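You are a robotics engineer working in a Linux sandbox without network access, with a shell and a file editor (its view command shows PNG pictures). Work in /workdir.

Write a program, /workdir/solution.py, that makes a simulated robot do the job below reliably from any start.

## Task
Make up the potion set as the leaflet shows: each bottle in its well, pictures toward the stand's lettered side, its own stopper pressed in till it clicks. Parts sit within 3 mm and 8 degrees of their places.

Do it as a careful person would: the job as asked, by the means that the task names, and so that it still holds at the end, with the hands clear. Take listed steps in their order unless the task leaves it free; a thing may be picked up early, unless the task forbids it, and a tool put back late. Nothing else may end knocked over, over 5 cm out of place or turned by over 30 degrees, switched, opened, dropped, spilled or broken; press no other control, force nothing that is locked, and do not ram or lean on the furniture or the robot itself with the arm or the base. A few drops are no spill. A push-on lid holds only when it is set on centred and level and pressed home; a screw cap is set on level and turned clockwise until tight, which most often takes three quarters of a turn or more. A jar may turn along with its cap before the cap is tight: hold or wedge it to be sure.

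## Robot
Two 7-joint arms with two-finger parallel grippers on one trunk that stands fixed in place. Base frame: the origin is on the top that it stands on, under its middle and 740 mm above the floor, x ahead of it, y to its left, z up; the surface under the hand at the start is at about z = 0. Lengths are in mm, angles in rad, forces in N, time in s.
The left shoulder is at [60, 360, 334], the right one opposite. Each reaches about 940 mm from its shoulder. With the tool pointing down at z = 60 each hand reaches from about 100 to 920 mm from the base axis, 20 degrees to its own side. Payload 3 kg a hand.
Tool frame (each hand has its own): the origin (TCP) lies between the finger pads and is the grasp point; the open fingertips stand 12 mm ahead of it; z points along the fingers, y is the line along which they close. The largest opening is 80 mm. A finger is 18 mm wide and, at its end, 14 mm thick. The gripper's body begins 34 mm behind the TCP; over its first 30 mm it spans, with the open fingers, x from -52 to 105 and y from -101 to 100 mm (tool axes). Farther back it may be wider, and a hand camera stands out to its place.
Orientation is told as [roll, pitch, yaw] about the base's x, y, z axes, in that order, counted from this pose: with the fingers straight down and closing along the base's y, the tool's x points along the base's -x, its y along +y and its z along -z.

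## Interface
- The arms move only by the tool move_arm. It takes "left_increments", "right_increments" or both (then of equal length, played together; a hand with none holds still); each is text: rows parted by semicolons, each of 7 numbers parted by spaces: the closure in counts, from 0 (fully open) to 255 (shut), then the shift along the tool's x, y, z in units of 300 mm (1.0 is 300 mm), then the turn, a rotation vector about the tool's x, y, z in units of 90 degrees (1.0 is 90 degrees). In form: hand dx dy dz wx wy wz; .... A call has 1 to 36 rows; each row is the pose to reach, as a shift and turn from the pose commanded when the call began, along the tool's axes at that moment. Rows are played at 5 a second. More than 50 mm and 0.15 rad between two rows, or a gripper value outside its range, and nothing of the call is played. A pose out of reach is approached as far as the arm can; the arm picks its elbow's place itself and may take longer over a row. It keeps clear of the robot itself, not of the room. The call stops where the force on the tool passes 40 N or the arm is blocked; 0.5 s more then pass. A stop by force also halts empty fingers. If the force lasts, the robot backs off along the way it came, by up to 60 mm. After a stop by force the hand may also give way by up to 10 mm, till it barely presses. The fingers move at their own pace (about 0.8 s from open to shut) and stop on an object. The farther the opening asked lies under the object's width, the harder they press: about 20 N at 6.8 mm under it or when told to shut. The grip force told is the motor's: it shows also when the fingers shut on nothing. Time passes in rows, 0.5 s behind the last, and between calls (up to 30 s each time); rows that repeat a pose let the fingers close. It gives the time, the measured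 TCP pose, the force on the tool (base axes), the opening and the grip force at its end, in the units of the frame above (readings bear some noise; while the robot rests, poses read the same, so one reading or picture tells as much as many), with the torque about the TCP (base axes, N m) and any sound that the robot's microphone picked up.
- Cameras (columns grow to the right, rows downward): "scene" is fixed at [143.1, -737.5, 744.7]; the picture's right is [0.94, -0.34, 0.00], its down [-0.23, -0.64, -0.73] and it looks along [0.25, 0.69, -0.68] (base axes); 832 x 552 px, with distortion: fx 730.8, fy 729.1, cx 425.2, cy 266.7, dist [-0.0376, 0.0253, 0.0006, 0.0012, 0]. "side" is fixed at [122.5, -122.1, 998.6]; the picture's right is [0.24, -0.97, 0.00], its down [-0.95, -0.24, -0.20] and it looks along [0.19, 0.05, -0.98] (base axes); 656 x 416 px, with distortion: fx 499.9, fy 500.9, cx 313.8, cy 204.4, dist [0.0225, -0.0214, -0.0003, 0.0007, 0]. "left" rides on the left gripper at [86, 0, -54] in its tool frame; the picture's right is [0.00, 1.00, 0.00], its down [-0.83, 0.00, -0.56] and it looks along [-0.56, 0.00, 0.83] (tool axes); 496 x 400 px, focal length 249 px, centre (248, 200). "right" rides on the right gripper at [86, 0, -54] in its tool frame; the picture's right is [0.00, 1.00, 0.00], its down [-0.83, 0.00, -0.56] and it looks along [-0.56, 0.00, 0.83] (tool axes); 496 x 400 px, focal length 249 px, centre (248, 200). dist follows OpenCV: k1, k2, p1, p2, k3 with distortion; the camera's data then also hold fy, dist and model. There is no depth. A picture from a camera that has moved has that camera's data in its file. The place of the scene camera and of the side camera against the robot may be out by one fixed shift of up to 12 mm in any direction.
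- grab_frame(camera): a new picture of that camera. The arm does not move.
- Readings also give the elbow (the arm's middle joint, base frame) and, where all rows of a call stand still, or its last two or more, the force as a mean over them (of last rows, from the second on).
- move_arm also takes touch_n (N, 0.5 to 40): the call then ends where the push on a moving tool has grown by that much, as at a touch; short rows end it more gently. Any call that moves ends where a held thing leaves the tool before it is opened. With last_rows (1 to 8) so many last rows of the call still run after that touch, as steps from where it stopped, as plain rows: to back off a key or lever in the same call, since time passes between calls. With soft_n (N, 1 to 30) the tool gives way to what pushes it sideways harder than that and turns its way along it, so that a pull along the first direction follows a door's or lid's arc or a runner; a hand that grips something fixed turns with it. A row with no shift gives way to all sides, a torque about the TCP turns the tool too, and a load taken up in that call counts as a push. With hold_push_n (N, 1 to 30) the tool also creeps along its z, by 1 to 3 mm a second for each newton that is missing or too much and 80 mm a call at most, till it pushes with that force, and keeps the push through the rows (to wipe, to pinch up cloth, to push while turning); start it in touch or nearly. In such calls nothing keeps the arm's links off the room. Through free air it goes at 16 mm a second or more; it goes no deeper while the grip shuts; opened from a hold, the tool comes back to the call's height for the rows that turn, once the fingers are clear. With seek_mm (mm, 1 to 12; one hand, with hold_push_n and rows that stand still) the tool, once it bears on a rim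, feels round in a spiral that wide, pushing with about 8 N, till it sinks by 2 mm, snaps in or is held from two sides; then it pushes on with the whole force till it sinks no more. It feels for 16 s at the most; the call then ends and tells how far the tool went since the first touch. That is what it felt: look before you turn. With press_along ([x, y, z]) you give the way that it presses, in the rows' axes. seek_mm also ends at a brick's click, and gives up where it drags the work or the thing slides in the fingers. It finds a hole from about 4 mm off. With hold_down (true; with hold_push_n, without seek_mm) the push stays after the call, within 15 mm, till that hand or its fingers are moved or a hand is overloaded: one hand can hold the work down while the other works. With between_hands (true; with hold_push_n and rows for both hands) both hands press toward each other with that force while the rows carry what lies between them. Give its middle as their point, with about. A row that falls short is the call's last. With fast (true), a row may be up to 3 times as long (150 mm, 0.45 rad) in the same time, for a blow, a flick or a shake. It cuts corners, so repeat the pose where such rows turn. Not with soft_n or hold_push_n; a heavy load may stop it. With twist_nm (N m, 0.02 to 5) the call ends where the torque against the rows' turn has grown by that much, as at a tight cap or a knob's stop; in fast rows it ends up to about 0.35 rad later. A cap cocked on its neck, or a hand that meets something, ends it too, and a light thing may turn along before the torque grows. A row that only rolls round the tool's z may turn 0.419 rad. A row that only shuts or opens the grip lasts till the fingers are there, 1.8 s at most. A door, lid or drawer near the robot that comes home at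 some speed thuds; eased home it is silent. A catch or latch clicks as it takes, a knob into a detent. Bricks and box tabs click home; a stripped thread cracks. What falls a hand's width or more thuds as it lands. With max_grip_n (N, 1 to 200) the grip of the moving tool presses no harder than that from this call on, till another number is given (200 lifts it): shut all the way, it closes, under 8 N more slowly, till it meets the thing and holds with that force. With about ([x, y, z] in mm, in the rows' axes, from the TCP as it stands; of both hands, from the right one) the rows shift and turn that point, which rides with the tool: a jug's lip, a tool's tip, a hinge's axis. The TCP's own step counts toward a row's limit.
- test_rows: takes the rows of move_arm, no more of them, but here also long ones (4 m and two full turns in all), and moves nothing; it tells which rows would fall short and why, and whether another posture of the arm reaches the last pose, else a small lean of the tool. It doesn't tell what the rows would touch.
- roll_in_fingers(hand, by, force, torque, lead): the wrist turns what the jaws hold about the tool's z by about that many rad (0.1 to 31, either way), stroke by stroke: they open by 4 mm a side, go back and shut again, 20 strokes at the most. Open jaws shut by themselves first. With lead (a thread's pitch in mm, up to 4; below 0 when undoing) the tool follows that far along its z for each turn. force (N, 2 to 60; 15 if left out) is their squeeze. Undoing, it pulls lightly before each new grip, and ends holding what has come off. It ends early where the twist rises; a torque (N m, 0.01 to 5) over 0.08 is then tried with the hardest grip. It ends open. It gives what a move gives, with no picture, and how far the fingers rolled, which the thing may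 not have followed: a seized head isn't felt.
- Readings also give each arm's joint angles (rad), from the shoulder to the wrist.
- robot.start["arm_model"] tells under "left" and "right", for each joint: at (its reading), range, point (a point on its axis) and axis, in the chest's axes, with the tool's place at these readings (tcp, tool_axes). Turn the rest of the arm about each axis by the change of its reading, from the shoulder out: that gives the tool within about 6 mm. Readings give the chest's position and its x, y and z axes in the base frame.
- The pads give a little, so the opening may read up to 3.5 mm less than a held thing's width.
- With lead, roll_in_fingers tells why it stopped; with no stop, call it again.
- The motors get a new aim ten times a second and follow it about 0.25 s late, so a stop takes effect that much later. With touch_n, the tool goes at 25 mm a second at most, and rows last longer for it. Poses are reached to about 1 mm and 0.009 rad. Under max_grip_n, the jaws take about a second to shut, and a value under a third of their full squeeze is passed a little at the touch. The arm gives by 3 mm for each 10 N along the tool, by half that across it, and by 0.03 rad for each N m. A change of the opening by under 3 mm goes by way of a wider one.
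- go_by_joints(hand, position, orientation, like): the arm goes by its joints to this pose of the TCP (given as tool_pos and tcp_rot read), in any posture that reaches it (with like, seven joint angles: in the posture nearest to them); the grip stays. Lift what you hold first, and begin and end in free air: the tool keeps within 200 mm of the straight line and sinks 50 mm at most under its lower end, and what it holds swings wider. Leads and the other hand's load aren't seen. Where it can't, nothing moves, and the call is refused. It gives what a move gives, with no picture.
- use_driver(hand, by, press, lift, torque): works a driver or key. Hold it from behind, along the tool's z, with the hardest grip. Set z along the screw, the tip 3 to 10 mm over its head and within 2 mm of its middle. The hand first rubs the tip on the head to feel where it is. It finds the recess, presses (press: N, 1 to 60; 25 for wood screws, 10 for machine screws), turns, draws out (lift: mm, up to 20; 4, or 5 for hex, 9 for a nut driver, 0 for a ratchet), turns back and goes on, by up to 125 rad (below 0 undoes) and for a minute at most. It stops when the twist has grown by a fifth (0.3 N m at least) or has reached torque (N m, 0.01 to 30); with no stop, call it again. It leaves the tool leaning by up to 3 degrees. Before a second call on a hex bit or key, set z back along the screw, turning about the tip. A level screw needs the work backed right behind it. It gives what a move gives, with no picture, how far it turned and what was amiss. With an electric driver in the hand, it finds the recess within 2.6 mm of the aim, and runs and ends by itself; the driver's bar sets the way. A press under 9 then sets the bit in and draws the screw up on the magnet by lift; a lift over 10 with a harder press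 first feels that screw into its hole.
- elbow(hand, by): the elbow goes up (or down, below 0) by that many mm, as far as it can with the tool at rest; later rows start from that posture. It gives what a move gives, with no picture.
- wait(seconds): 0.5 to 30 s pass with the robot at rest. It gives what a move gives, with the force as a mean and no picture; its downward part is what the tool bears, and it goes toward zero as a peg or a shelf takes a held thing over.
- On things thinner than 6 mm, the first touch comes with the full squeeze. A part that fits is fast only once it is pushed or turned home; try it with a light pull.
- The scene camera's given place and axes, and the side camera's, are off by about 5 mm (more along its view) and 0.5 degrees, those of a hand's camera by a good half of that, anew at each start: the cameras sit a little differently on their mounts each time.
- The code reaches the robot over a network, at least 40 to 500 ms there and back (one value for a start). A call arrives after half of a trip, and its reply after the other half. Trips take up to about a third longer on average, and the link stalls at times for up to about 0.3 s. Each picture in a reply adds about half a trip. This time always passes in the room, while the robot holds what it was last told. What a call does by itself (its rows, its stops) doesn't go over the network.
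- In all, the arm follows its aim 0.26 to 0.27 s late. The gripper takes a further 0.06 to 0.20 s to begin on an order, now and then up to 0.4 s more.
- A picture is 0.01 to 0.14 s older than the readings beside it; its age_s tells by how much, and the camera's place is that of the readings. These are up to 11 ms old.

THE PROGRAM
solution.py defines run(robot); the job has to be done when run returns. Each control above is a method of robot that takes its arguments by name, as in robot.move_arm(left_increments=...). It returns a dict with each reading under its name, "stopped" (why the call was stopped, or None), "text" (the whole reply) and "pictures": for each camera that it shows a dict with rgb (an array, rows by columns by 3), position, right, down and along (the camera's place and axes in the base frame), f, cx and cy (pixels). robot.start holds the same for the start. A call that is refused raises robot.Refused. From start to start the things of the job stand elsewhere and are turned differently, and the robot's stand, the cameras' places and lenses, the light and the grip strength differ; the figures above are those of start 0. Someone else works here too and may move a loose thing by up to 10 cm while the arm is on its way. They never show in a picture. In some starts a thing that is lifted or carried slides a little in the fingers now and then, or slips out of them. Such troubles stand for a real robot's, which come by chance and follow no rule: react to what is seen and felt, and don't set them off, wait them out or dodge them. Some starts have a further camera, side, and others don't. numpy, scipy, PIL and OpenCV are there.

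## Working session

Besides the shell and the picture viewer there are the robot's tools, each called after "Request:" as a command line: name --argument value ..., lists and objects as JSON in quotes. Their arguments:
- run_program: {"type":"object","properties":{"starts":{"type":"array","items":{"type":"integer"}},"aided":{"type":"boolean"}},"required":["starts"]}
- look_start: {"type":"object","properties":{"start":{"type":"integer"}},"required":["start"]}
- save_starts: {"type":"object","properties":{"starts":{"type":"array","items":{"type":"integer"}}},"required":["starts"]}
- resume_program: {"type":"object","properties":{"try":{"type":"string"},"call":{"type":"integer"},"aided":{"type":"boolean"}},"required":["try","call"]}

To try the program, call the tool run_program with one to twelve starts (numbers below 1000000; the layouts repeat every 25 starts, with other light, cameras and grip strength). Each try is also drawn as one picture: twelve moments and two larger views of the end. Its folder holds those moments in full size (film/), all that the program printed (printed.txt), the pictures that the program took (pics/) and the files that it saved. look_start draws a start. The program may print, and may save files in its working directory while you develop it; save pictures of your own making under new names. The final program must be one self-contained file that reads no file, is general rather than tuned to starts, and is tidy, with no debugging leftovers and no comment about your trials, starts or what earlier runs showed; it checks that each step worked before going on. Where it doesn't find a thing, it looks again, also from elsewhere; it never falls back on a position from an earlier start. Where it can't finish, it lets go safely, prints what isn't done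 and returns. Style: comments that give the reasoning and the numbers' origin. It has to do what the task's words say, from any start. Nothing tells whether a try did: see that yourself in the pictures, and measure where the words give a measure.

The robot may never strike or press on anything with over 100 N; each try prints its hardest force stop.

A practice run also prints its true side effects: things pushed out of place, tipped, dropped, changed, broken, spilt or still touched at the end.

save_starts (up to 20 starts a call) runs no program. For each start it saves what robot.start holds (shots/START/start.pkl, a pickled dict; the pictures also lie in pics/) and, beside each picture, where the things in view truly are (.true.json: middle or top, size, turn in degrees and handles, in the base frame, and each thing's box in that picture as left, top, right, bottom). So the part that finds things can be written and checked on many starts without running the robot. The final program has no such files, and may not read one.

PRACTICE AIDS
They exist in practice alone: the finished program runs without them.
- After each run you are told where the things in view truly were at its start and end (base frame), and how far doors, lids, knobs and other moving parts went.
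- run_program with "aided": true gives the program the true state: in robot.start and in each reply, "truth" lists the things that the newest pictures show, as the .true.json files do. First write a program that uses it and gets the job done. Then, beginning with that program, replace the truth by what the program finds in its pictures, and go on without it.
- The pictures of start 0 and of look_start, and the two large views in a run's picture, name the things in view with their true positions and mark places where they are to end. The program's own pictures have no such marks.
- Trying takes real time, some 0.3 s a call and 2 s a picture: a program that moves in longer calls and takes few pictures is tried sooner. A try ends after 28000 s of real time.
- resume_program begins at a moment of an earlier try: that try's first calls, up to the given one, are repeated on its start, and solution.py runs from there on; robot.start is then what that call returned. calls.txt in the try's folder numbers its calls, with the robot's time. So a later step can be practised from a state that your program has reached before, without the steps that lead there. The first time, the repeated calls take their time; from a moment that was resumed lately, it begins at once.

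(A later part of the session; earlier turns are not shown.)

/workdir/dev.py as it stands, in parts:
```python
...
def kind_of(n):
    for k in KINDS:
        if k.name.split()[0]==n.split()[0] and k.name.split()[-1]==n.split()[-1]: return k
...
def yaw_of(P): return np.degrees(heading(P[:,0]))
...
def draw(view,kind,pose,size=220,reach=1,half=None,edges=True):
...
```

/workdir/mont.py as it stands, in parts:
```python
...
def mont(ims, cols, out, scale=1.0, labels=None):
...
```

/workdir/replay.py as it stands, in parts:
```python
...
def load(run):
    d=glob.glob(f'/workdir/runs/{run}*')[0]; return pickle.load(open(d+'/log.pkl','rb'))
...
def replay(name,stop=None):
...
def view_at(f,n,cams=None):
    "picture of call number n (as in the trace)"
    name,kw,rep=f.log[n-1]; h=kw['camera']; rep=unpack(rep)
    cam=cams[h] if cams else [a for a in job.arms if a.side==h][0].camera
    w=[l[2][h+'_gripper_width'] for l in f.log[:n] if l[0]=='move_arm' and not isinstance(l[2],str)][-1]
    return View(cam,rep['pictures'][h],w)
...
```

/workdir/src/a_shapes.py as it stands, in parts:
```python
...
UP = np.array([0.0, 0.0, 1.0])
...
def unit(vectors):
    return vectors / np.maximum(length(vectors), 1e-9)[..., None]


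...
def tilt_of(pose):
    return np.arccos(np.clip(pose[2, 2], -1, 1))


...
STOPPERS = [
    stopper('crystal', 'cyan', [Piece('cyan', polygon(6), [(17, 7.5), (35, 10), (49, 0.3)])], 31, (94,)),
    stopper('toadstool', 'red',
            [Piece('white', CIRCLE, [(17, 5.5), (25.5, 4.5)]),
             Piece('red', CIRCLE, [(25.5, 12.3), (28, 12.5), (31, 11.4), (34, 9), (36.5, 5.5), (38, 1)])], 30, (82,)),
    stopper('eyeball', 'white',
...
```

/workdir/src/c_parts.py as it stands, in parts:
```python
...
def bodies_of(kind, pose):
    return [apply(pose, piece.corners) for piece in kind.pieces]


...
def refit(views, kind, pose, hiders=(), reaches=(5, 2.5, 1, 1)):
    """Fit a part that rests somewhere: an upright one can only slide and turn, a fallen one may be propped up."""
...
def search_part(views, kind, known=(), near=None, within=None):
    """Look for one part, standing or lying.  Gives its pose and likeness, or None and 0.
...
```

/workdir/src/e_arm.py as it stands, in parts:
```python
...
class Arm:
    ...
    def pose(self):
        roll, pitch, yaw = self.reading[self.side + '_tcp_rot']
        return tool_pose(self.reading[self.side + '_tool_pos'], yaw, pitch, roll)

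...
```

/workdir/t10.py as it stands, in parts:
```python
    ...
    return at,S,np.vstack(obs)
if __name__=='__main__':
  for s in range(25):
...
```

Request:
run_program --starts '[25,3,9]' --aided true

```text
start 25: the program ran to its end; ended at 183 s after 117 calls; force stops 0; side effects: none; picture: runs/011_start25/film.png
truly, at the start (base frame, mm): potion stand middle [366.0, -97.0, 10.0], turned -90.0 degrees; round potion bottle middle [294.0, -104.0, 35.0], turned -86.0 degrees; square potion bottle middle [454.0, -151.0, 35.0], turned 37.0 degrees; six-sided potion bottle middle [204.0, -17.0, 35.0], turned -129.0 degrees; oval potion bottle middle [300.0, -306.0, 35.0], turned -60.0 degrees; toadstool stopper middle [169.0, 64.0, 20.0], turned 127.0 degrees; pumpkin stopper middle [229.0, 78.0, 21.0], turned 157.0 degrees; crystal stopper middle [162.0, -227.0, 25.0], turned 154.0 degrees; eyeball stopper middle [520.0, -27.0, 20.0], turned 167.0 degrees; leaflet middle [657.0, -171.0, 133.0], turned -91.0 degrees; ghost shade middle [396.0, 253.0, 48.0], turned -100.0 degrees; leaflet middle [645.0, 383.0, 133.0], turned -90.0 degrees
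truly, at the end (base frame, mm): potion stand middle [366.0, -97.0, 10.0], turned -90.0 degrees; round potion bottle middle [294.0, -104.0, 35.0], turned -86.0 degrees; square potion bottle middle [454.0, -151.0, 35.0], turned 37.0 degrees; six-sided potion bottle middle [204.0, -17.0, 35.0], turned -129.0 degrees; oval potion bottle middle [300.0, -306.0, 35.0], turned -60.0 degrees; toadstool stopper middle [169.0, 64.0, 20.0], turned 127.0 degrees; pumpkin stopper middle [229.0, 78.0, 21.0], turned 157.0 degrees; crystal stopper middle [162.0, -227.0, 25.0], turned 154.0 degrees; eyeball stopper middle [520.0, -27.0, 20.0], turned 167.0 degrees; night light base middle [361.0, 383.0, 15.0], turned -90.0 degrees; ghost shade middle [396.0, 253.0, 48.0], turned -100.0 degrees; leaflet middle [645.0, 383.0, 133.0], turned -90.0 degrees; witch hat middle [281.0, 268.0, 23.0], turned -90.0 degrees
Traceback (most recent call last):
  File "solution.py", line 1584, in run
    try: _run(_Rec(robot))
         ~~~~^^^^^^^^^^^^^
  File "solution.py", line 1604, in _exp
    if job.travel(poses[i]): arm.look(); _t('SHOT', kind.name)
       ~~~~~~~~~~^^^^^^^^^^
  File "solution.py", line 1242, in travel
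    self.check(arm.play(way))
    ~~~~~~~~~~^^^^^^^^^^^^^^^
  File "solution.py", line 1233, in check
    raise Setback(f'the {self.arm.side} arm stopped: {stop}')
<run_path>.Setback: the right arm stopped: out of reach

calls 117 real 132 s

start 3: the program ran to its end; ended at 312 s after 219 calls; force stops 0; side effects: none; picture: runs/011_start3/film.png
truly, at the start (base frame, mm): potion stand middle [418.0, -168.0, 10.0], turned -3.0 degrees; round potion bottle middle [451.0, 60.0, 35.0], turned -121.0 degrees; square potion bottle middle [322.0, -68.0, 35.0], turned 17.0 degrees; six-sided potion bottle middle [289.0, 29.0, 35.0], turned 14.0 degrees; oval potion bottle middle [485.0, 131.0, 35.0], turned 172.0 degrees; toadstool stopper middle [262.0, -85.0, 20.0], turned -117.0 degrees; pumpkin stopper middle [470.0, -41.0, 21.0], turned 96.0 degrees; crystal stopper middle [322.0, -305.0, 25.0], turned -126.0 degrees; eyeball stopper middle [404.0, -77.0, 20.0], turned -172.0 degrees; leaflet middle [662.0, -115.0, 133.0], turned -87.0 degrees; ghost shade middle [396.0, 253.0, 48.0], turned -100.0 degrees; leaflet middle [645.0, 383.0, 133.0], turned -90.0 degrees
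truly, at the end (base frame, mm): potion stand middle [418.0, -168.0, 10.0], turned -3.0 degrees; round potion bottle middle [451.0, 60.0, 35.0], turned -121.0 degrees; square potion bottle middle [322.0, -68.0, 35.0], turned 17.0 degrees; six-sided potion bottle middle [289.0, 29.0, 35.0], turned 14.0 degrees; oval potion bottle middle [485.0, 131.0, 35.0], turned 172.0 degrees; toadstool stopper middle [262.0, -85.0, 20.0], turned -117.0 degrees; pumpkin stopper middle [517.0, -3.0, 12.0], turned 122.0 degrees; crystal stopper middle [322.0, -305.0, 25.0], turned -126.0 degrees; eyeball stopper middle [404.0, -77.0, 20.0], turned -172.0 degrees; leaflet middle [662.0, -115.0, 133.0], turned -87.0 degrees; ghost shade middle [396.0, 253.0, 48.0], turned -100.0 degrees; night light base middle [361.0, 383.0, 15.0], turned -90.0 degrees; witch hat middle [281.0, 268.0, 23.0], turned -90.0 degrees; leaflet middle [645.0, 383.0, 133.0], turned -90.0 degrees
calls 219 real 211 s

start 9: the program ran to its end; ended at 5 s after 4 calls; force stops 0; side effects: none; picture: runs/011_start9/film.png
truly, at the start (base frame, mm): potion stand middle [304.0, -236.0, 10.0], turned 117.0 degrees; round potion bottle middle [383.0, 120.0, 35.0], turned -20.0 degrees; square potion bottle middle [231.0, 18.0, 35.0], turned 43.0 degrees; six-sided potion bottle middle [178.0, 173.0, 35.0], turned -11.0 degrees; oval potion bottle middle [385.0, 48.0, 35.0], turned 161.0 degrees; toadstool stopper middle [117.0, 0.0, 20.0], turned -122.0 degrees; pumpkin stopper middle [315.0, -76.0, 21.0], turned -10.0 degrees; crystal stopper middle [306.0, -15.0, 25.0], turned 87.0 degrees; eyeball stopper middle [67.0, -165.0, 20.0], turned 156.0 degrees; leaflet middle [562.0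, -45.0, 133.0], turned -91.0 degrees; ghost shade middle [296.0, 303.0, 48.0], turned -100.0 degrees
truly, at the end (base frame, mm): potion stand middle [304.0, -236.0, 10.0], turned 117.0 degrees; round potion bottle middle [383.0, 120.0, 35.0], turned -20.0 degrees; square potion bottle middle [231.0, 18.0, 35.0], turned 43.0 degrees; six-sided potion bottle middle [178.0, 173.0, 35.0], turned -11.0 degrees; oval potion bottle middle [385.0, 48.0, 35.0], turned 161.0 degrees; toadstool stopper middle [117.0, 0.0, 20.0], turned -122.0 degrees; pumpkin stopper middle [315.0, -76.0, 21.0], turned -10.0 degrees; crystal stopper middle [306.0, -15.0, 25.0], turned 87.0 degrees; eyeball stopper middle [67.0, -165.0, 20.0], turned 156.0 degrees; leaflet middle [562.0, -45.0, 133.0], turned -91.0 degrees
: _run(_Rec(robot))
         ~~~~^^^^^^^^^^^^^
  File "solution.py", line 1594, in _exp
    job.use(job.arms[0]); job.survey(); arm = job.arm
    ~~~~~~~^^^^^^^^^^^^^
  File "solution.py", line 1565, in new
    _t('>>', name, *[getattr(x, 'name', getattr(x, 'side', '')) for x in a]); return old(s, *a, **k)
                                                                                     ~~~^^^^^^^^^^^^
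  File "solution.py", line 1248, in use
    if not self.travel(self.arm.park):
           ~~~~~~~~~~~^^^^^^^^^^^^^^^
  File "solution.py", line 1242, in travel
    self.check(arm.play(way))
    ~~~~~~~~~~^^^^^^^^^^^^^^^
  File "solution.py", line 1233, in check
    raise Setback(f'the {self.arm.side} arm stopped: {stop}')
<run_path>.Setback: the right arm stopped: stopped in row 10 (right hand): the arm was blocked (hand on something outside); the commanded pose is now the measured one

calls 4 real 3 s
```

```bash
cd /workdir; head -8 runs/011_start9/trace.txt | cut -c1-400; grep -B3 -m1 SETBACK runs/011_start25/trace.txt | cut -c1-600; grep MICRO runs/011_start3/trace.txt; grep -n 'test ' runs/011_*/trace.txt | cut -c1-420 | head -20
```

```text
[1]   move left 3 {} t 1.7 [538.9, 33.7, 380.6] [0.0, 0.0, 0.0] F [0.4, 0.6, -0.1] w 80.0 0.1 elb 644 
[1] slide to [539.7  32.8 380. ] miss [-0.8  0.9  0.6]
[2]   move right 1 {} t 2.5 [415.4, -460.2, 380.4] [0.0, -0.002, 0.0] F [0.1, 0.9, -0.2] w 80.3 0.1 elb 640 
[2] slide to [ 416.1 -458.7  380. ] miss [-0.7 -1.5  0.4]
[2] >> use left
[4]   move right 11 {} t 5.2 [261.2, -678.7, 397.4] [-0.003, 0.003, -0.527] F [0.0, 0.4, 0.6] w 80.3 0.0 elb 639 ['the right wrist leant on something, up to 33 N', 'stops so far: 1', 'stopped in row 10 (right hand): the arm was blocked (hand on something outside); the commanded pose is now the measured one']
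[4] SETBACK the right arm stopped: stopped in row 10 (right hand): the arm was blocked (hand on something outside); the commanded pose is now the measured one
[4] Traceback (most recent call last):
[114]   test right hand would fall short: row 14, 15 (row 14: joint 1, 7 at its end (1 is at the shoulder); short by 6.0 mm and 0.087 rad; another posture of the arm reaches the last pose)
[116]   move right 36 {} t 181.7 [195.5, -198.5, 170.2] [0.002, -0.545, -2.641] F [-0.3, -0.1, -0.5] w 80.0 0.0 elb 549 
[117]   move right 8 {} t 182.5 [191.0, -201.0, 170.7] [0.005, -0.559, -2.545] F [-0.3, 0.0, -0.1] w 80.0 0.1 elb 540 ['right hand out of reach, approached as far as the arm can: row 1 (row 1: joint 1, 7 at its end (1 is at the shoulder); short by 3.0 mm and 0.035 rad)']
[117] SETBACK the right arm stopped: out of reach
[187] MICRO [1, 0, 0] extra [ 0.2  0.5 -0.1] turn [-1.73 -0.95 -0.33] [-0.307, -0.564, 1.164, 2.758, 0.85, 0.63, -0.372]
[188] MICRO [1, 0, 0] extra [ 0.1 -0.6  0.3] turn [0. 0. 0.] [-0.311, -0.56, 1.164, 2.756, 0.848, 0.628, -0.374]
[189] MICRO [-1, 0, 0] extra [ 0.   0.6 -0.1] turn [1.73 0.95 0.33] [-0.307, -0.562, 1.164, 2.758, 0.85, 0.63, -0.372]
[190] MICRO [-1, 0, 0] extra [-0.4 -0.5 -0.2] turn [0. 0. 0.] [-0.3, -0.565, 1.161, 2.761, 0.853, 0.63, -0.372]
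[191] MICRO [0.4, 0, 0] extra [ 0.6 -0.7  0. ] turn [0. 0. 0.] [-0.304, -0.564, 1.161, 2.761, 0.85, 0.63, -0.374]
[192] MICRO [-0.4, 0, 0] extra [-0.4  0.5  0. ] turn [0. 0. 0.] [-0.3, -0.565, 1.161, 2.761, 0.852, 0.63, -0.372]
[193] MICRO [0, 1, 0] extra [ 0.3 -0.1  0. ] turn [-1.73 -0.95 -0.33] [-0.304, -0.564, 1.164, 2.759, 0.85, 0.63, -0.37]
[194] MICRO [0, 1, 0] extra [-0.6  0.4 -0.1] turn [0. 0. 0.] [-0.304, -0.564, 1.166, 2.758, 0.85, 0.63, -0.365]
[195] MICRO [0, -1, 0] extra [ 0.4 -0.2  1.2] turn [1.73 0.95 0.33] [-0.3, -0.565, 1.161, 2.759, 0.85, 0.634, -0.368]
[196] MICRO [0, -1, 0] extra [ 0.   0.  -0.2] turn [0. 0. 0.] [-0.298, -0.567, 1.157, 2.761, 0.852, 0.634, -0.37]
[197] MICRO [0, 0.4, 0] extra [ 0.  -0.4  0. ] turn [0. 0. 0.] [-0.298, -0.567, 1.157, 2.761, 0.85, 0.634, -0.37]
[198] MICRO [0, -0.4, 0] extra [0.  0.4 0. ] turn [0. 0. 0.] [-0.298, -0.567, 1.157, 2.761, 0.85, 0.634, -0.37]
[199] MICRO [0, 0.2, 0] extra [ 0.  -0.2  0. ] turn [0. 0. 0.] [-0.298, -0.567, 1.157, 2.761, 0.85, 0.634, -0.37]
[200] MICRO [0, -0.2, 0] extra [-0.3 -0.  -0.9] turn [0. 0. 0.] [-0.3, -0.564, 1.161, 2.763, 0.852, 0.628, -0.37]
[201] MICRO [0, 0, -3] extra [ 0.3  0.6 -0.1] turn [0. 0. 0.] [-0.307, -0.553, 1.171, 2.763, 0.852, 0.616, -0.37]
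[202] MICRO [0, 0, -3] extra [-0.2 -0.1  0. ] turn [0. 0. 0.] [-0.314, -0.541, 1.182, 2.765, 0.853, 0.602, -0.372]
[203] MICRO [1, 0, -3] extra [0.5 0.2 0.8] turn [-1.73 -0.95 -0.33] [-0.325, -0.531, 1.192, 2.763, 0.852, 0.59, -0.372]
[204] MICRO [0, 0, -3] extra [-0.3 -0.8 -0.6] turn [1.73 0.95 0.33] [-0.332, -0.518, 1.203, 2.766, 0.853, 0.576, -0.374]
[205] MICRO [-1, 0, -3] extra [ 0.   0.3 -0.2] turn [-1.73 -0.95 -0.33] [-0.347, -0.522, 1.225, 2.766, 0.874, 0.572, -0.386]
[206] MICRO [0, 0, -3] extra [0.3 0.  0.8] turn [1.73 0.95 0.33] [-0.354, -0.511, 1.236, 2.766, 0.874, 0.562, -0.384]
[207] MICRO [0, 1, -3] extra [ 0.2  0.4 -0.2] turn [0. 0. 0.] [-0.367, -0.497, 1.251, 2.765, 0.873, 0.546, -0.382]
[208] MICRO [0, 0, -3] extra [-0.1  0.1  0. ] turn [-1.73 -0.95 -0.33] [-0.375, -0.487, 1.264, 2.766, 0.874, 0.532, -0.382]
[209] MICRO [0, -1, -3] extra [-0.6 -0.2  0.1] turn [1.73 0.95 0.33] [-0.382, -0.476, 1.274, 2.77, 0.876, 0.52, -0.384]
[210] MICRO [0, 0, -3] extra [-0.4 -0.7 -0.7] turn [-1.73 -0.95 -0.33] [-0.391, -0.463, 1.286, 2.773, 0.878, 0.503, -0.386]
[211] MICRO [0, 0.4, -3] extra [0.4 0.6 0.4] turn [1.73 0.95 0.33] [-0.407, -0.449, 1.304, 2.772, 0.874, 0.487, -0.382]
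[212] MICRO [0, 0, -3] extra [ 0.1  0.  -0.2] turn [0. 0. 0.] [-0.421, -0.436, 1.319, 2.773, 0.873, 0.471, -0.382]
[213] MICRO [0, -0.4, -3] extra [-0.4 -0.6 -0.1] turn [-1.73 -0.95 -0.33] [-0.429, -0.424, 1.332, 2.775, 0.874, 0.457, -0.384]
[214] MICRO [0, 0, -3] extra [-0.1  0.1  0.2] turn [1.73 0.95 0.33] [-0.445, -0.41, 1.349, 2.777, 0.871, 0.442, -0.382]
[215] MICRO [0, 0, -15] extra [ 0.4 -0.4 -0.3] turn [0. 0. 0.] [-0.543, -0.34, 1.45, 2.779, 0.852, 0.363, -0.374]
[216] MICRO [0, 0, 3] extra [0.  0.3 0.1] turn [0. 0. 0.] [-0.518, -0.354, 1.426, 2.779, 0.857, 0.377, -0.375]
[217] MICRO [0, 0, -3] extra [0.1 0.  0.4] turn [0. 0. 0.] [-0.538, -0.342, 1.447, 2.779, 0.852, 0.365, -0.372]
[218] MICRO [0, 0, 0] extra [0.  0.1 0.1] turn [0. 0. 0.] [-0.538, -0.342, 1.447, 2.779, 0.852, 0.365, -0.374]
[219] MICRO [0, 0, 0] extra [0. 0. 0.] turn [0. 0. 0.] [-0.538, -0.342, 1.447, 2.779, 0.852, 0.365, -0.374]
runs/011_start25/trace.txt:53:[46]   test right hand would fall short: row 8 (row 8: joint 1 at its end (1 is at the shoulder); short by 12.0 mm and 0.0 rad; another posture of the arm reaches the last pose)
runs/011_start25/trace.txt:54:[47]   test right hand would fall short: row 8 (row 8: joint 1 at its end (1 is at the shoulder); short by 11.0 mm and 0.0 rad; another posture of the arm reaches the last pose)
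runs/011_start25/trace.txt:121:[114]   test right hand would fall short: row 14, 15 (row 14: joint 1, 7 at its end (1 is at the shoulder); short by 6.0 mm and 0.087 rad; another posture of the arm reaches the last pose)
```

View /workdir/runs/011_start9/film.png

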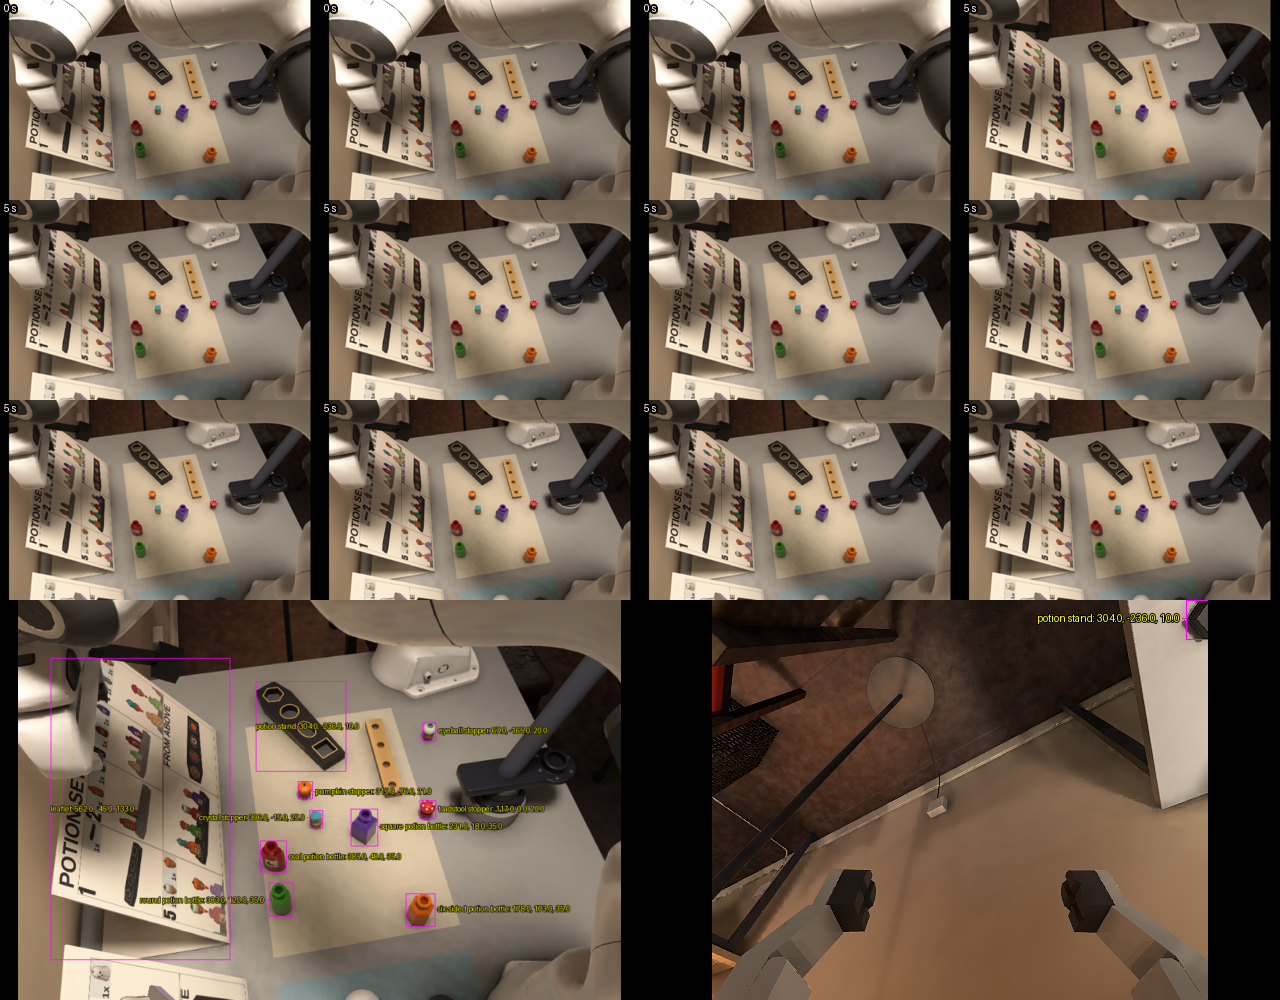

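```bash
cd /workdir; cat > t14.py <<'E'
exec(open('replay.py').read())
st,L=load('011_start3'); last=None
for i,(n,kw,r) in enumerate(L):
    for t in r.get('truth') or []:
        if 'pumpkin' in t['name'] and t['centre']!=last: last=t['centre']; print(i+1,n,r['t'],t)
for name in ('011_start25','011_start3'):
    st,L=load(name); print(st['arm_model']['right']['range'])
    for i,(n,kw,r) in enumerate(L):
        if n=='move_arm' and 'right_increments' in kw and i<186 and (name=='011_start25' or i%2): print(i+1,np.round(r['right_tool_pos']),np.round(r['right_tcp_rot'][1:],1),np.array(r['right_joint angles']),np.round(r['right_elbow']))
E
timeout 300 python3 t14.py
```

```text
1 move_arm 1.4 {'name': 'pumpkin stopper', 'centre': [470.0, -41.0, 21.0], 'size': [25.0, 25.0, 42.0], 'yaw': 96.0, 'tilt': 0, 'foot_top_z': [0.0, 42.0]}
168 move_arm 258.9 {'name': 'pumpkin stopper', 'centre': [507.0, -11.0, 15.0], 'size': [25.0, 25.0, 42.0], 'yaw': 142.0, 'tilt': 111, 'foot_top_z': [-8.0, 39.0]}Traceback (most recent call last):
  File "/workdir/t14.py", line 5, in <module>
    if 'pumpkin' in t['name'] and t['centre']!=last: last=t['centre']; print(i+1,n,r['t'],t)
                                                                                   ~^^^^^
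KeyError: 't'
```

```bash
cd /workdir; sed -i "s/r\['t'\],t)/r.get('t'),t['centre'],t['tilt'])/" t14.py; timeout 300 python3 t14.py; grep -E '^\[(16[0-9]|17[0-2])\]' runs/011_start3/trace.txt | cut -c1-200
```

```text
1 move_arm 1.4 [470.0, -41.0, 21.0] 0
168 move_arm 258.9 [507.0, -11.0, 15.0] 111
169 grab_frame None [509.0, -9.0, 13.0] 100
170 test_rows None [517.0, -3.0, 12.0] 80
[[-2.86234, 2.86234], [-1.72788, 1.72788], [-2.86234, 2.86234], [0.10472, 3.03687], [-2.86234, 2.86234], [-0.57596, 3.12414], [-3.64774, 2.07694]]
2 [ 482. -453.  380.] [0. 0.] [-0.21 -0.39 -0.    2.35 -0.    1.18 -0.22] [  19. -351.  660.]
4 [ 232. -698.  400.] [-0.  -0.6] [-0.63 -0.62 -0.39  2.44 -0.23  1.29 -0.29] [ -57. -315.  635.]
20 [ 388. -331.  325.] [ 0. -0.] [-0.1  -0.7   0.17  2.73  0.12  1.11 -0.01] [ -80. -332.  629.]
23 [ 387. -129.  325.] [ 0. -0.] [ 0.08 -0.5   0.5   2.53  0.27  1.07  0.4 ] [ -30. -329.  645.]
26 [ 300. -101.  248.] [0.6 0. ] [ 0.14 -0.2   0.5   2.48  0.43  1.39  0.4 ] [  63. -319.  658.]
29 [ 301. -300.  246.] [0.6 0. ] [-0.09 -0.43  0.26  2.7   0.17  1.46  0.04] [   4. -334.  654.]
32 [ 385. -125.  172.] [0.1 0.3] [ 0.1  -0.11  0.53  2.63  0.14  0.73  0.16] [  92. -315.  656.]
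35 [444. -53. 156.] [-0.4  2.7] [ 0.13  0.23  0.46  2.28  0.27  0.86 -2.31] [ 200. -302.  627.]
38 [322. -16. 156.] [-0.4 -2. ] [ 0.26  0.18  0.68  2.35 -0.21  1.03 -3.17] [ 160. -282.  634.]
41 [212.  21. 118.] [-0.1  0.2] [-0.45 -0.27  1.79  2.72  0.44  0.34  0.77] [   5. -245.  635.]
44 [199. -20.  99.] [-0.6  0.5] [-0.48 -0.48  2.05  3.    0.28 -0.36  0.87] [ -65. -213.  594.]
49 [204. -11. 100.] [-0.4  1.6] [ 1.68  0.09 -0.31  2.72  1.8   0.1  -1.98] [  71. -248.  642.]
52 [231. -18. 111.] [-0.6  3.1] [ 1.59  0.19 -0.64  2.52  0.71  0.98 -2.75] [ 106. -235.  632.]
55 [177.  11. 117.] [-0.1 -2.8] [ 1.71  0.02 -0.46  2.7   0.23  0.52 -2.44] [  84. -273.  647.]
58 [204.  11. 111.] [-0.6 -1.6] [ 1.72  0.29 -0.44  2.34 -0.06  1.09 -3.42] [  73. -196.  617.]
61 [242. -79. 111.] [-0.6 -1.7] [ 1.68  0.14 -0.59  2.56 -0.11  1.02 -3.38] [  94. -241.  638.]
64 [308. -80. 112.] [-0.6 -2.1] [ 1.56  0.27 -0.67  2.41  0.08  1.09 -3.38] [ 112. -217.  622.]
67 [320. -99. 112.] [-0.6 -2.9] [ 1.45  0.26 -0.75  2.44  0.45  1.11 -3.05] [ 132. -228.  625.]
70 [ 300. -106.   97.] [-0.6  2.6] [ 1.49  0.14 -0.84  2.67  0.88  0.86 -2.72] [ 128. -270.  642.]
73 [ 345. -129.  112.] [-0.6  1.4] [ 1.71 -0.05 -1.02  2.8   1.82  0.33 -2.47] [ 128. -326.  652.]
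76 [ 315. -101.   96.] [-0.1  0.3] [-0.84 -0.19  1.84  2.88  0.62  0.14  0.15] [  67. -248.  643.]
79 [ 355. -318.  112.] [-0.6  1.6] [ 0.05 -0.12 -0.11  2.91  0.97  0.7  -2.57] [ 102. -368.  656.]
82 [ 319. -327.  111.] [-0.6  2.4] [ 0.04 -0.1  -0.11  2.86  0.47  0.88 -2.81] [ 112. -368.  660.]
85 [ 326. -314.  111.] [-0.6  2.9] [ 0.07 -0.02  0.01  2.76  0.21  0.97 -2.98] [ 136. -354.  650.]
88 [ 328. -299.  114.] [-0.6 -2.9] [ 0.15 -0.01  0.08  2.73 -0.01  1.   -3.16] [ 136. -341.  651.]
91 [ 267. -260.  111.] [-0.6 -2.3] [ 0.33 -0.13  0.24  2.88 -0.18  0.94 -3.31] [  91. -329.  659.]
94 [ 322. -288.  112.] [-0.6 -2.4] [ 0.24 -0.03  0.15  2.77 -0.26  0.96 -3.34] [ 129. -331.  655.]
97 [ 423. -103.  113.] [-0.6 -2.3] [ 0.39  0.38  0.27  2.15 -0.22  1.2  -3.19] [ 231. -268.  600.]
100 [ 446. -153.   98.] [-0.4 -2.9] [ 0.26  0.28  0.21  2.34  0.02  0.88 -2.96] [ 216. -299.  615.]
103 [ 459. -155.  100.] [-0.6  2.4] [ 0.14  0.29  0.18  2.37  0.62  0.87 -2.53] [ 226. -320.  614.]
106 [ 453. -179.  112.] [-0.6  1.6] [ 0.14  0.13  0.21  2.6   1.23  0.55 -2.35] [ 177. -326.  637.]
109 [ 457. -198.  116.] [-0.4  0.1] [ 1.95  0.61 -1.24  2.64  1.63  0.32 -0.81] [  57. -141.  578.]
112 [ 459. -156.  116.] [-0.1 -0.8] [ 2.01  0.88 -1.36  2.5   1.16  0.81  0.54] [ 22. -95. 518.]
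116 [ 196. -198.  170.] [-0.5 -2.6] [ 2.84  0.93 -1.93  2.87  0.79  1.53 -3.58] [-144. -215.  549.]
117 [ 191. -201.  171.] [-0.6 -2.5] [ 2.86  0.95 -1.91  2.87  0.78  1.54 -3.64] [-149. -219.  540.]
[[-2.86234, 2.86234], [-1.72788, 1.72788], [-2.86234, 2.86234], [0.10472, 3.03687], [-2.86234, 2.86234], [-0.57596, 3.12414], [-3.64774, 2.07694]]
2 [ 457. -336.  380.] [-0.  0.] [ 0.02 -0.5   0.04  2.44  0.02  1.19  0.04] [ -18. -359.  650.]
4 [ 233. -699.  400.] [ 0.  -0.6] [-0.5  -0.64 -0.49  2.43 -0.29  1.31 -0.23] [ -75. -335.  631.]
20 [ 386. -330.  325.] [ 0. -0.] [ 0.02 -0.7   0.07  2.73  0.04  1.11  0.06] [ -83. -356.  626.]
26 [ 302. -100.  248.] [ 0.6 -0. ] [ 0.27 -0.18  0.37  2.48  0.41  1.37  0.43] [  69. -328.  659.]
32 [ 418. -169.  172.] [0.1 0.3] [ 0.19 -0.09  0.29  2.61  0.08  0.73  0.15] [ 107. -326.  654.]
38 [398. -80. 155.] [-0.4 -2.3] [ 0.26  0.17  0.46  2.33 -0.15  1.02 -3.19] [ 173. -291.  632.]
42 [315.  58. 118.] [-0.1 -0.4] [ 0.79  0.22  0.23  2.44 -0.4   0.49  1.72] [ 153. -241.  625.]
48 [309.  10. 112.] [-0.6  2.4] [-0.71  1.11  1.28  2.52 -0.95  0.63 -1.03] [ 334. -494.  451.]
54 [309.  51. 112.] [-0.6 -2.4] [-0.15  1.2   1.32  1.95 -0.85  1.59 -2.29] [ 369. -325.  428.]
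60 [409. 100. 112.] [-0.6 -2. ] [ 0.13  1.23  1.23  1.5  -0.98  1.81 -2.78] [ 354. -243.  413.]
66 [457.  57.  99.] [-0.6  2.6] [-0.42  1.24  1.23  1.92 -0.72  1.04 -1.52] [ 374. -416.  413.]
72 [441.  54. 116.] [-0.4  0.5] [ 0.93  0.35 -0.16  2.37 -0.55  0.08  0.82] [ 180. -221.  602.]
78 [500. 176. 116.] [-0.4 -0.4] [ 1.13  0.69 -0.23  1.7  -0.33  0.7   1.57] [ 188. -128.  525.]
84 [454.  84. 111.] [-0.6  2.3] [-0.36  1.03  1.13  2.05 -0.53  0.67 -1.3 ] [ 359. -395.  467.]
90 [480. 128. 117.] [-0.1 -2.4] [-0.01  1.07  1.12  1.65 -0.96  1.26 -2.55] [ 354. -288.  455.]
96 [336. -42. 111.] [-0.6 -2.1] [-0.31  0.92  1.26  2.17 -0.83  1.5  -2.67] [ 338. -367.  507.]
102 [342. -88. 111.] [-0.6  2.4] [-0.95  0.73  1.33  2.68 -0.37  0.54 -1.62] [ 259. -498.  555.]
108 [290. -32. 116.] [-0.4  0.7] [-1.92 -0.09  2.67  2.69 -1.62 -0.02  1.68] [ 129. -277.  643.]
114 [ 364. -306.   89.] [-0.4  1.1] [-0.2  -0.05  0.46  2.92  1.51  0.3  -2.33] [ 124. -334.  652.]
120 [ 370. -273.  101.] [-0.6  2.4] [-0.24  0.07  0.34  2.69  0.51  0.87 -2.77] [ 164. -358.  644.]
126 [ 348. -298.  101.] [-0.6 -2.9] [-0.14  0.08  0.36  2.66 -0.06  0.98 -3.13] [ 166. -346.  642.]
132 [206. -73.  94.] [-0.6 -1.5] [ 0.27  0.22  0.91  2.6  -0.49  1.01 -3.2 ] [ 155. -267.  629.]
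138 [247. -39. 100.] [-0.4 -2.8] [ 0.13  0.17  0.81  2.61  0.13  0.73 -2.64] [ 157. -284.  635.]
144 [309. -93.  99.] [-0.4  1.4] [ 0.04  0.08  0.93  2.77  1.7   0.09 -2.12] [ 132. -293.  644.]
150 [410. -78. 101.] [-0.1 -0.3] [-1.06 -0.64  1.93  2.53  1.04  0.55  0.28] [  22. -137.  571.]
156 [437. -58. 101.] [-0.1  1.7] [-1.69 -0.33  2.42  2.45  0.78  0.47 -1.61] [ 134. -206.  613.]
162 [378. -38. 100.] [-0.4 -2.5] [-1.71 -0.39  2.49  2.28  0.36  0.96 -3.25] [ 132. -187.  604.]
168 [434.  -8. 102.] [-0.4 -2.3] [-1.79 -0.53  2.53  2.05  0.29  1.04 -3.46] [ 152. -160.  570.]
174 [451. -79.  86.] [-0.4  3.1] [-1.87 -0.5   2.43  2.2   0.67  0.98 -2.98] [ 175. -176.  584.]
180 [473. -34.  85.] [-0.4  1. ] [-1.68 -0.49  2.45  2.33  1.49  0.37 -1.57] [ 134. -158.  582.]
186 [ 360. -100.  200.] [-0.2  0.5] [-0.3  -0.57  1.16  2.76  0.85  0.63 -0.37] [ -52. -247.  619.]
[160] look right tool [409.56 -76.88  84.44] cam-reading [-0.04  0.12  0.04]
[160] SHOT eyeball stopper
[162]   move right 18 {} t 250.0 [377.9, -38.1, 100.3] [0.0, -0.368, -2.527] F [0.6, -0.3, -0.6] w 80.1 0.0 elb 604 
[163] look right tool [377.52 -37.89 100.47] cam-reading [-0.38  0.21  0.17]
[163] SHOT eyeball stopper
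[165]   move right 17 {} t 254.3 [351.7, -50.5, 96.9] [0.0, -0.574, -1.75] F [0.6, -0.5, -0.2] w 80.1 0.1 elb 598 
[166] look right tool [351.26 -49.95  96.64] cam-reading [-0.44  0.55 -0.26]
[166] SHOT eyeball stopper
[168]   move right 15 {} t 258.9 [434.4, -8.4, 101.5] [0.005, -0.368, -2.266] F [0.3, 0.0, 0.3] w 80.1 0.0 elb 570 
[169] look right tool [434.12  -8.21 101.42] cam-reading [-0.28  0.19 -0.08]
[169] SHOT pumpkin stopper
[171]   move right 14 {} t 262.7 [463.5, -44.4, 85.1] [0.0, -0.367, -2.62] F [-0.9, -0.8, 0.3] w 80.1 0.0 elb 561 
[172] look right tool [463.22 -44.02  85.08] cam-reading [-0.28  0.38 -0.02]
[172] SHOT pumpkin stopper
```

```bash
cd /workdir; cat > t15.py <<'E'
exec(open('replay.py').read())
import re
def shots(name):
    f=replay(name,40); tr=open(glob.glob(f'runs/{name}*')[0]+'/trace.txt').read()
    out={}
    for n,k in re.findall(r'\[(\d+)\] SHOT (.*)',tr): out.setdefault(kind_of(k),[]).append(view_at(f,int(n)))
    return out,dict(job.table.at)
if __name__=='__main__':
  D={}
  for name in('011_start3','011_start25'):
    S,at=shots(name); ims=[]
    for k,vs in S.items():
        hid=[b for kk,P in at.items() if kk is not k for b in bodies_of(kk,P)]
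        if k is STOPPERS[3]: 
            P,sc=search_part(vs[1:],k,hid,(517,-3)); print('lying',sc,np.degrees(tilt_of(P))); vs=vs[1:]
        else: P=at[k]
        P,s=refit(vs,k,P,hid,(3,2,1,1)); at[k]=P
        print(k.name,P[:3,3],yaw_of(P).round(1),s.round(2),'along/lateral of single views:',[tuple((lambda d,u:(round(d@u,1),round(d@np.cross(UP,u),1)))(refit([v],k,P,hid)[0][:3,3]-P[:3,3],unit((v.pose[:3,3]-P[:3,3])*[1,1,0]))) for v in vs].__repr__().replace('np.float64',''))
        ims+=[draw(v,k,P,260,1.5) for v in vs]+[np.zeros((260,260,3),np.uint8)]*(6-len(vs))
    mont(ims[:24],6,f'v/{name}_b.png')
    if ims[24:]: mont(ims[24:],6,f'v/{name}_s.png')
E
timeout 600 python3 t15.py
```

```text
six-sided bottle [289.    29.44   0.  ] 131.2 0.48 along/lateral of single views: [((-0.6), (-0.3)), ((-2.1), (-0.3)), ((-2.5), (-0.1)), ((-0.8), (0.2)), ((-2.2), (-0.3)), ((-2.4), (-0.8))]
round bottle [451.07  59.99   0.  ] 0.0 0.47 along/lateral of single views: [((-2.6), (0.1)), ((-1.9), (-0.3)), ((-2.4), (-0.4)), ((-2.3), (-0.4)), ((-1.7), (-0.3)), ((-1.4), (-0.1))]
oval bottle [485.04 131.65   0.  ] 168.3 0.53 along/lateral of single views: [((-0.1), (-0.4)), ((-1.9), (-0.2)), ((-2.3), (0.0)), ((0.1), (-0.2)), ((-0.3), (-0.1)), ((-2.4), (-0.2))]
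square bottle [321.11 -66.91   0.  ] 107.4 0.41 along/lateral of single views: [((-2.7), (-0.5)), ((-2.4), (-0.6)), ((-2.3), (-0.3)), ((-1.6), (-0.0)), ((-1.9), (0.2)), ((-1.1), (-0.2))]
crystal stopper [ 321.43 -304.54    0.  ] 18.5 0.48 along/lateral of single views: [((-1.8), (0.1)), ((-2.4), (0.2)), ((-2.2), (-0.2)), ((-1.8), (-0.0)), ((-1.9), (-0.2)), ((-1.2), (-0.4))]
toadstool stopper [261.5  -84.59   0.  ] -0.0 0.22 along/lateral of single views: [((-4.4), (0.0)), ((0.0), (0.0)), ((-2.2), (-0.2)), ((-4.2), (0.2)), ((-2.8), (0.2)), ((-1.7), (0.2))]
eyeball stopper [403.38 -76.32   0.  ] -0.0 0.49 along/lateral of single views: [((-0.9), (-0.1)), ((-2.8), (0.3)), ((-1.1), (-0.1)), ((-2.0), (-0.2)), ((-1.1), (-0.0)), ((-1.6), (-0.1))]
lying 0.2874276605987255 143.5249163868321
pumpkin stopper [501.19 -13.89  34.63] -149.8 0.27 along/lateral of single views: [((0.2), (-0.9)), ((-1.6), (2.2)), ((0.8), (-0.5)), ((1.2), (4.8)), ((0.3), (-0.8))]
six-sided bottle [204.21 -17.57   0.  ] 50.6 0.55 along/lateral of single views: [((-0.6), (-0.1)), ((-1.6), (0.1)), ((-1.1), (-0.0)), ((-2.0), (-0.3)), ((-0.9), (0.0)), ((-1.6), (-0.0))]
round bottle [ 293.64 -104.57    0.  ] 0.0 0.57 along/lateral of single views: [((-1.4), (-0.2)), ((-1.9), (-0.2)), ((-1.6), (-0.1)), ((-1.6), (0.0)), ((-1.7), (-0.0)), ((-0.6), (-0.2))]
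oval bottle [ 299.74 -306.49    0.  ] 120.9 0.65 along/lateral of single views: [((-1.6), (-0.1)), ((-1.3), (0.1)), ((-1.7), (0.0)), ((-1.7), (-0.1)), ((-1.9), (-0.2)), ((-1.3), (-0.5))]
square bottle [ 454.09 -150.91    0.  ] 126.7 0.57 along/lateral of single views: [((-1.5), (-0.2)), ((-1.1), (0.0)), ((-1.7), (-0.3)), ((-2.3), (-0.0)), ((-1.5), (-0.3)), ((-0.9), (-0.2))]
```

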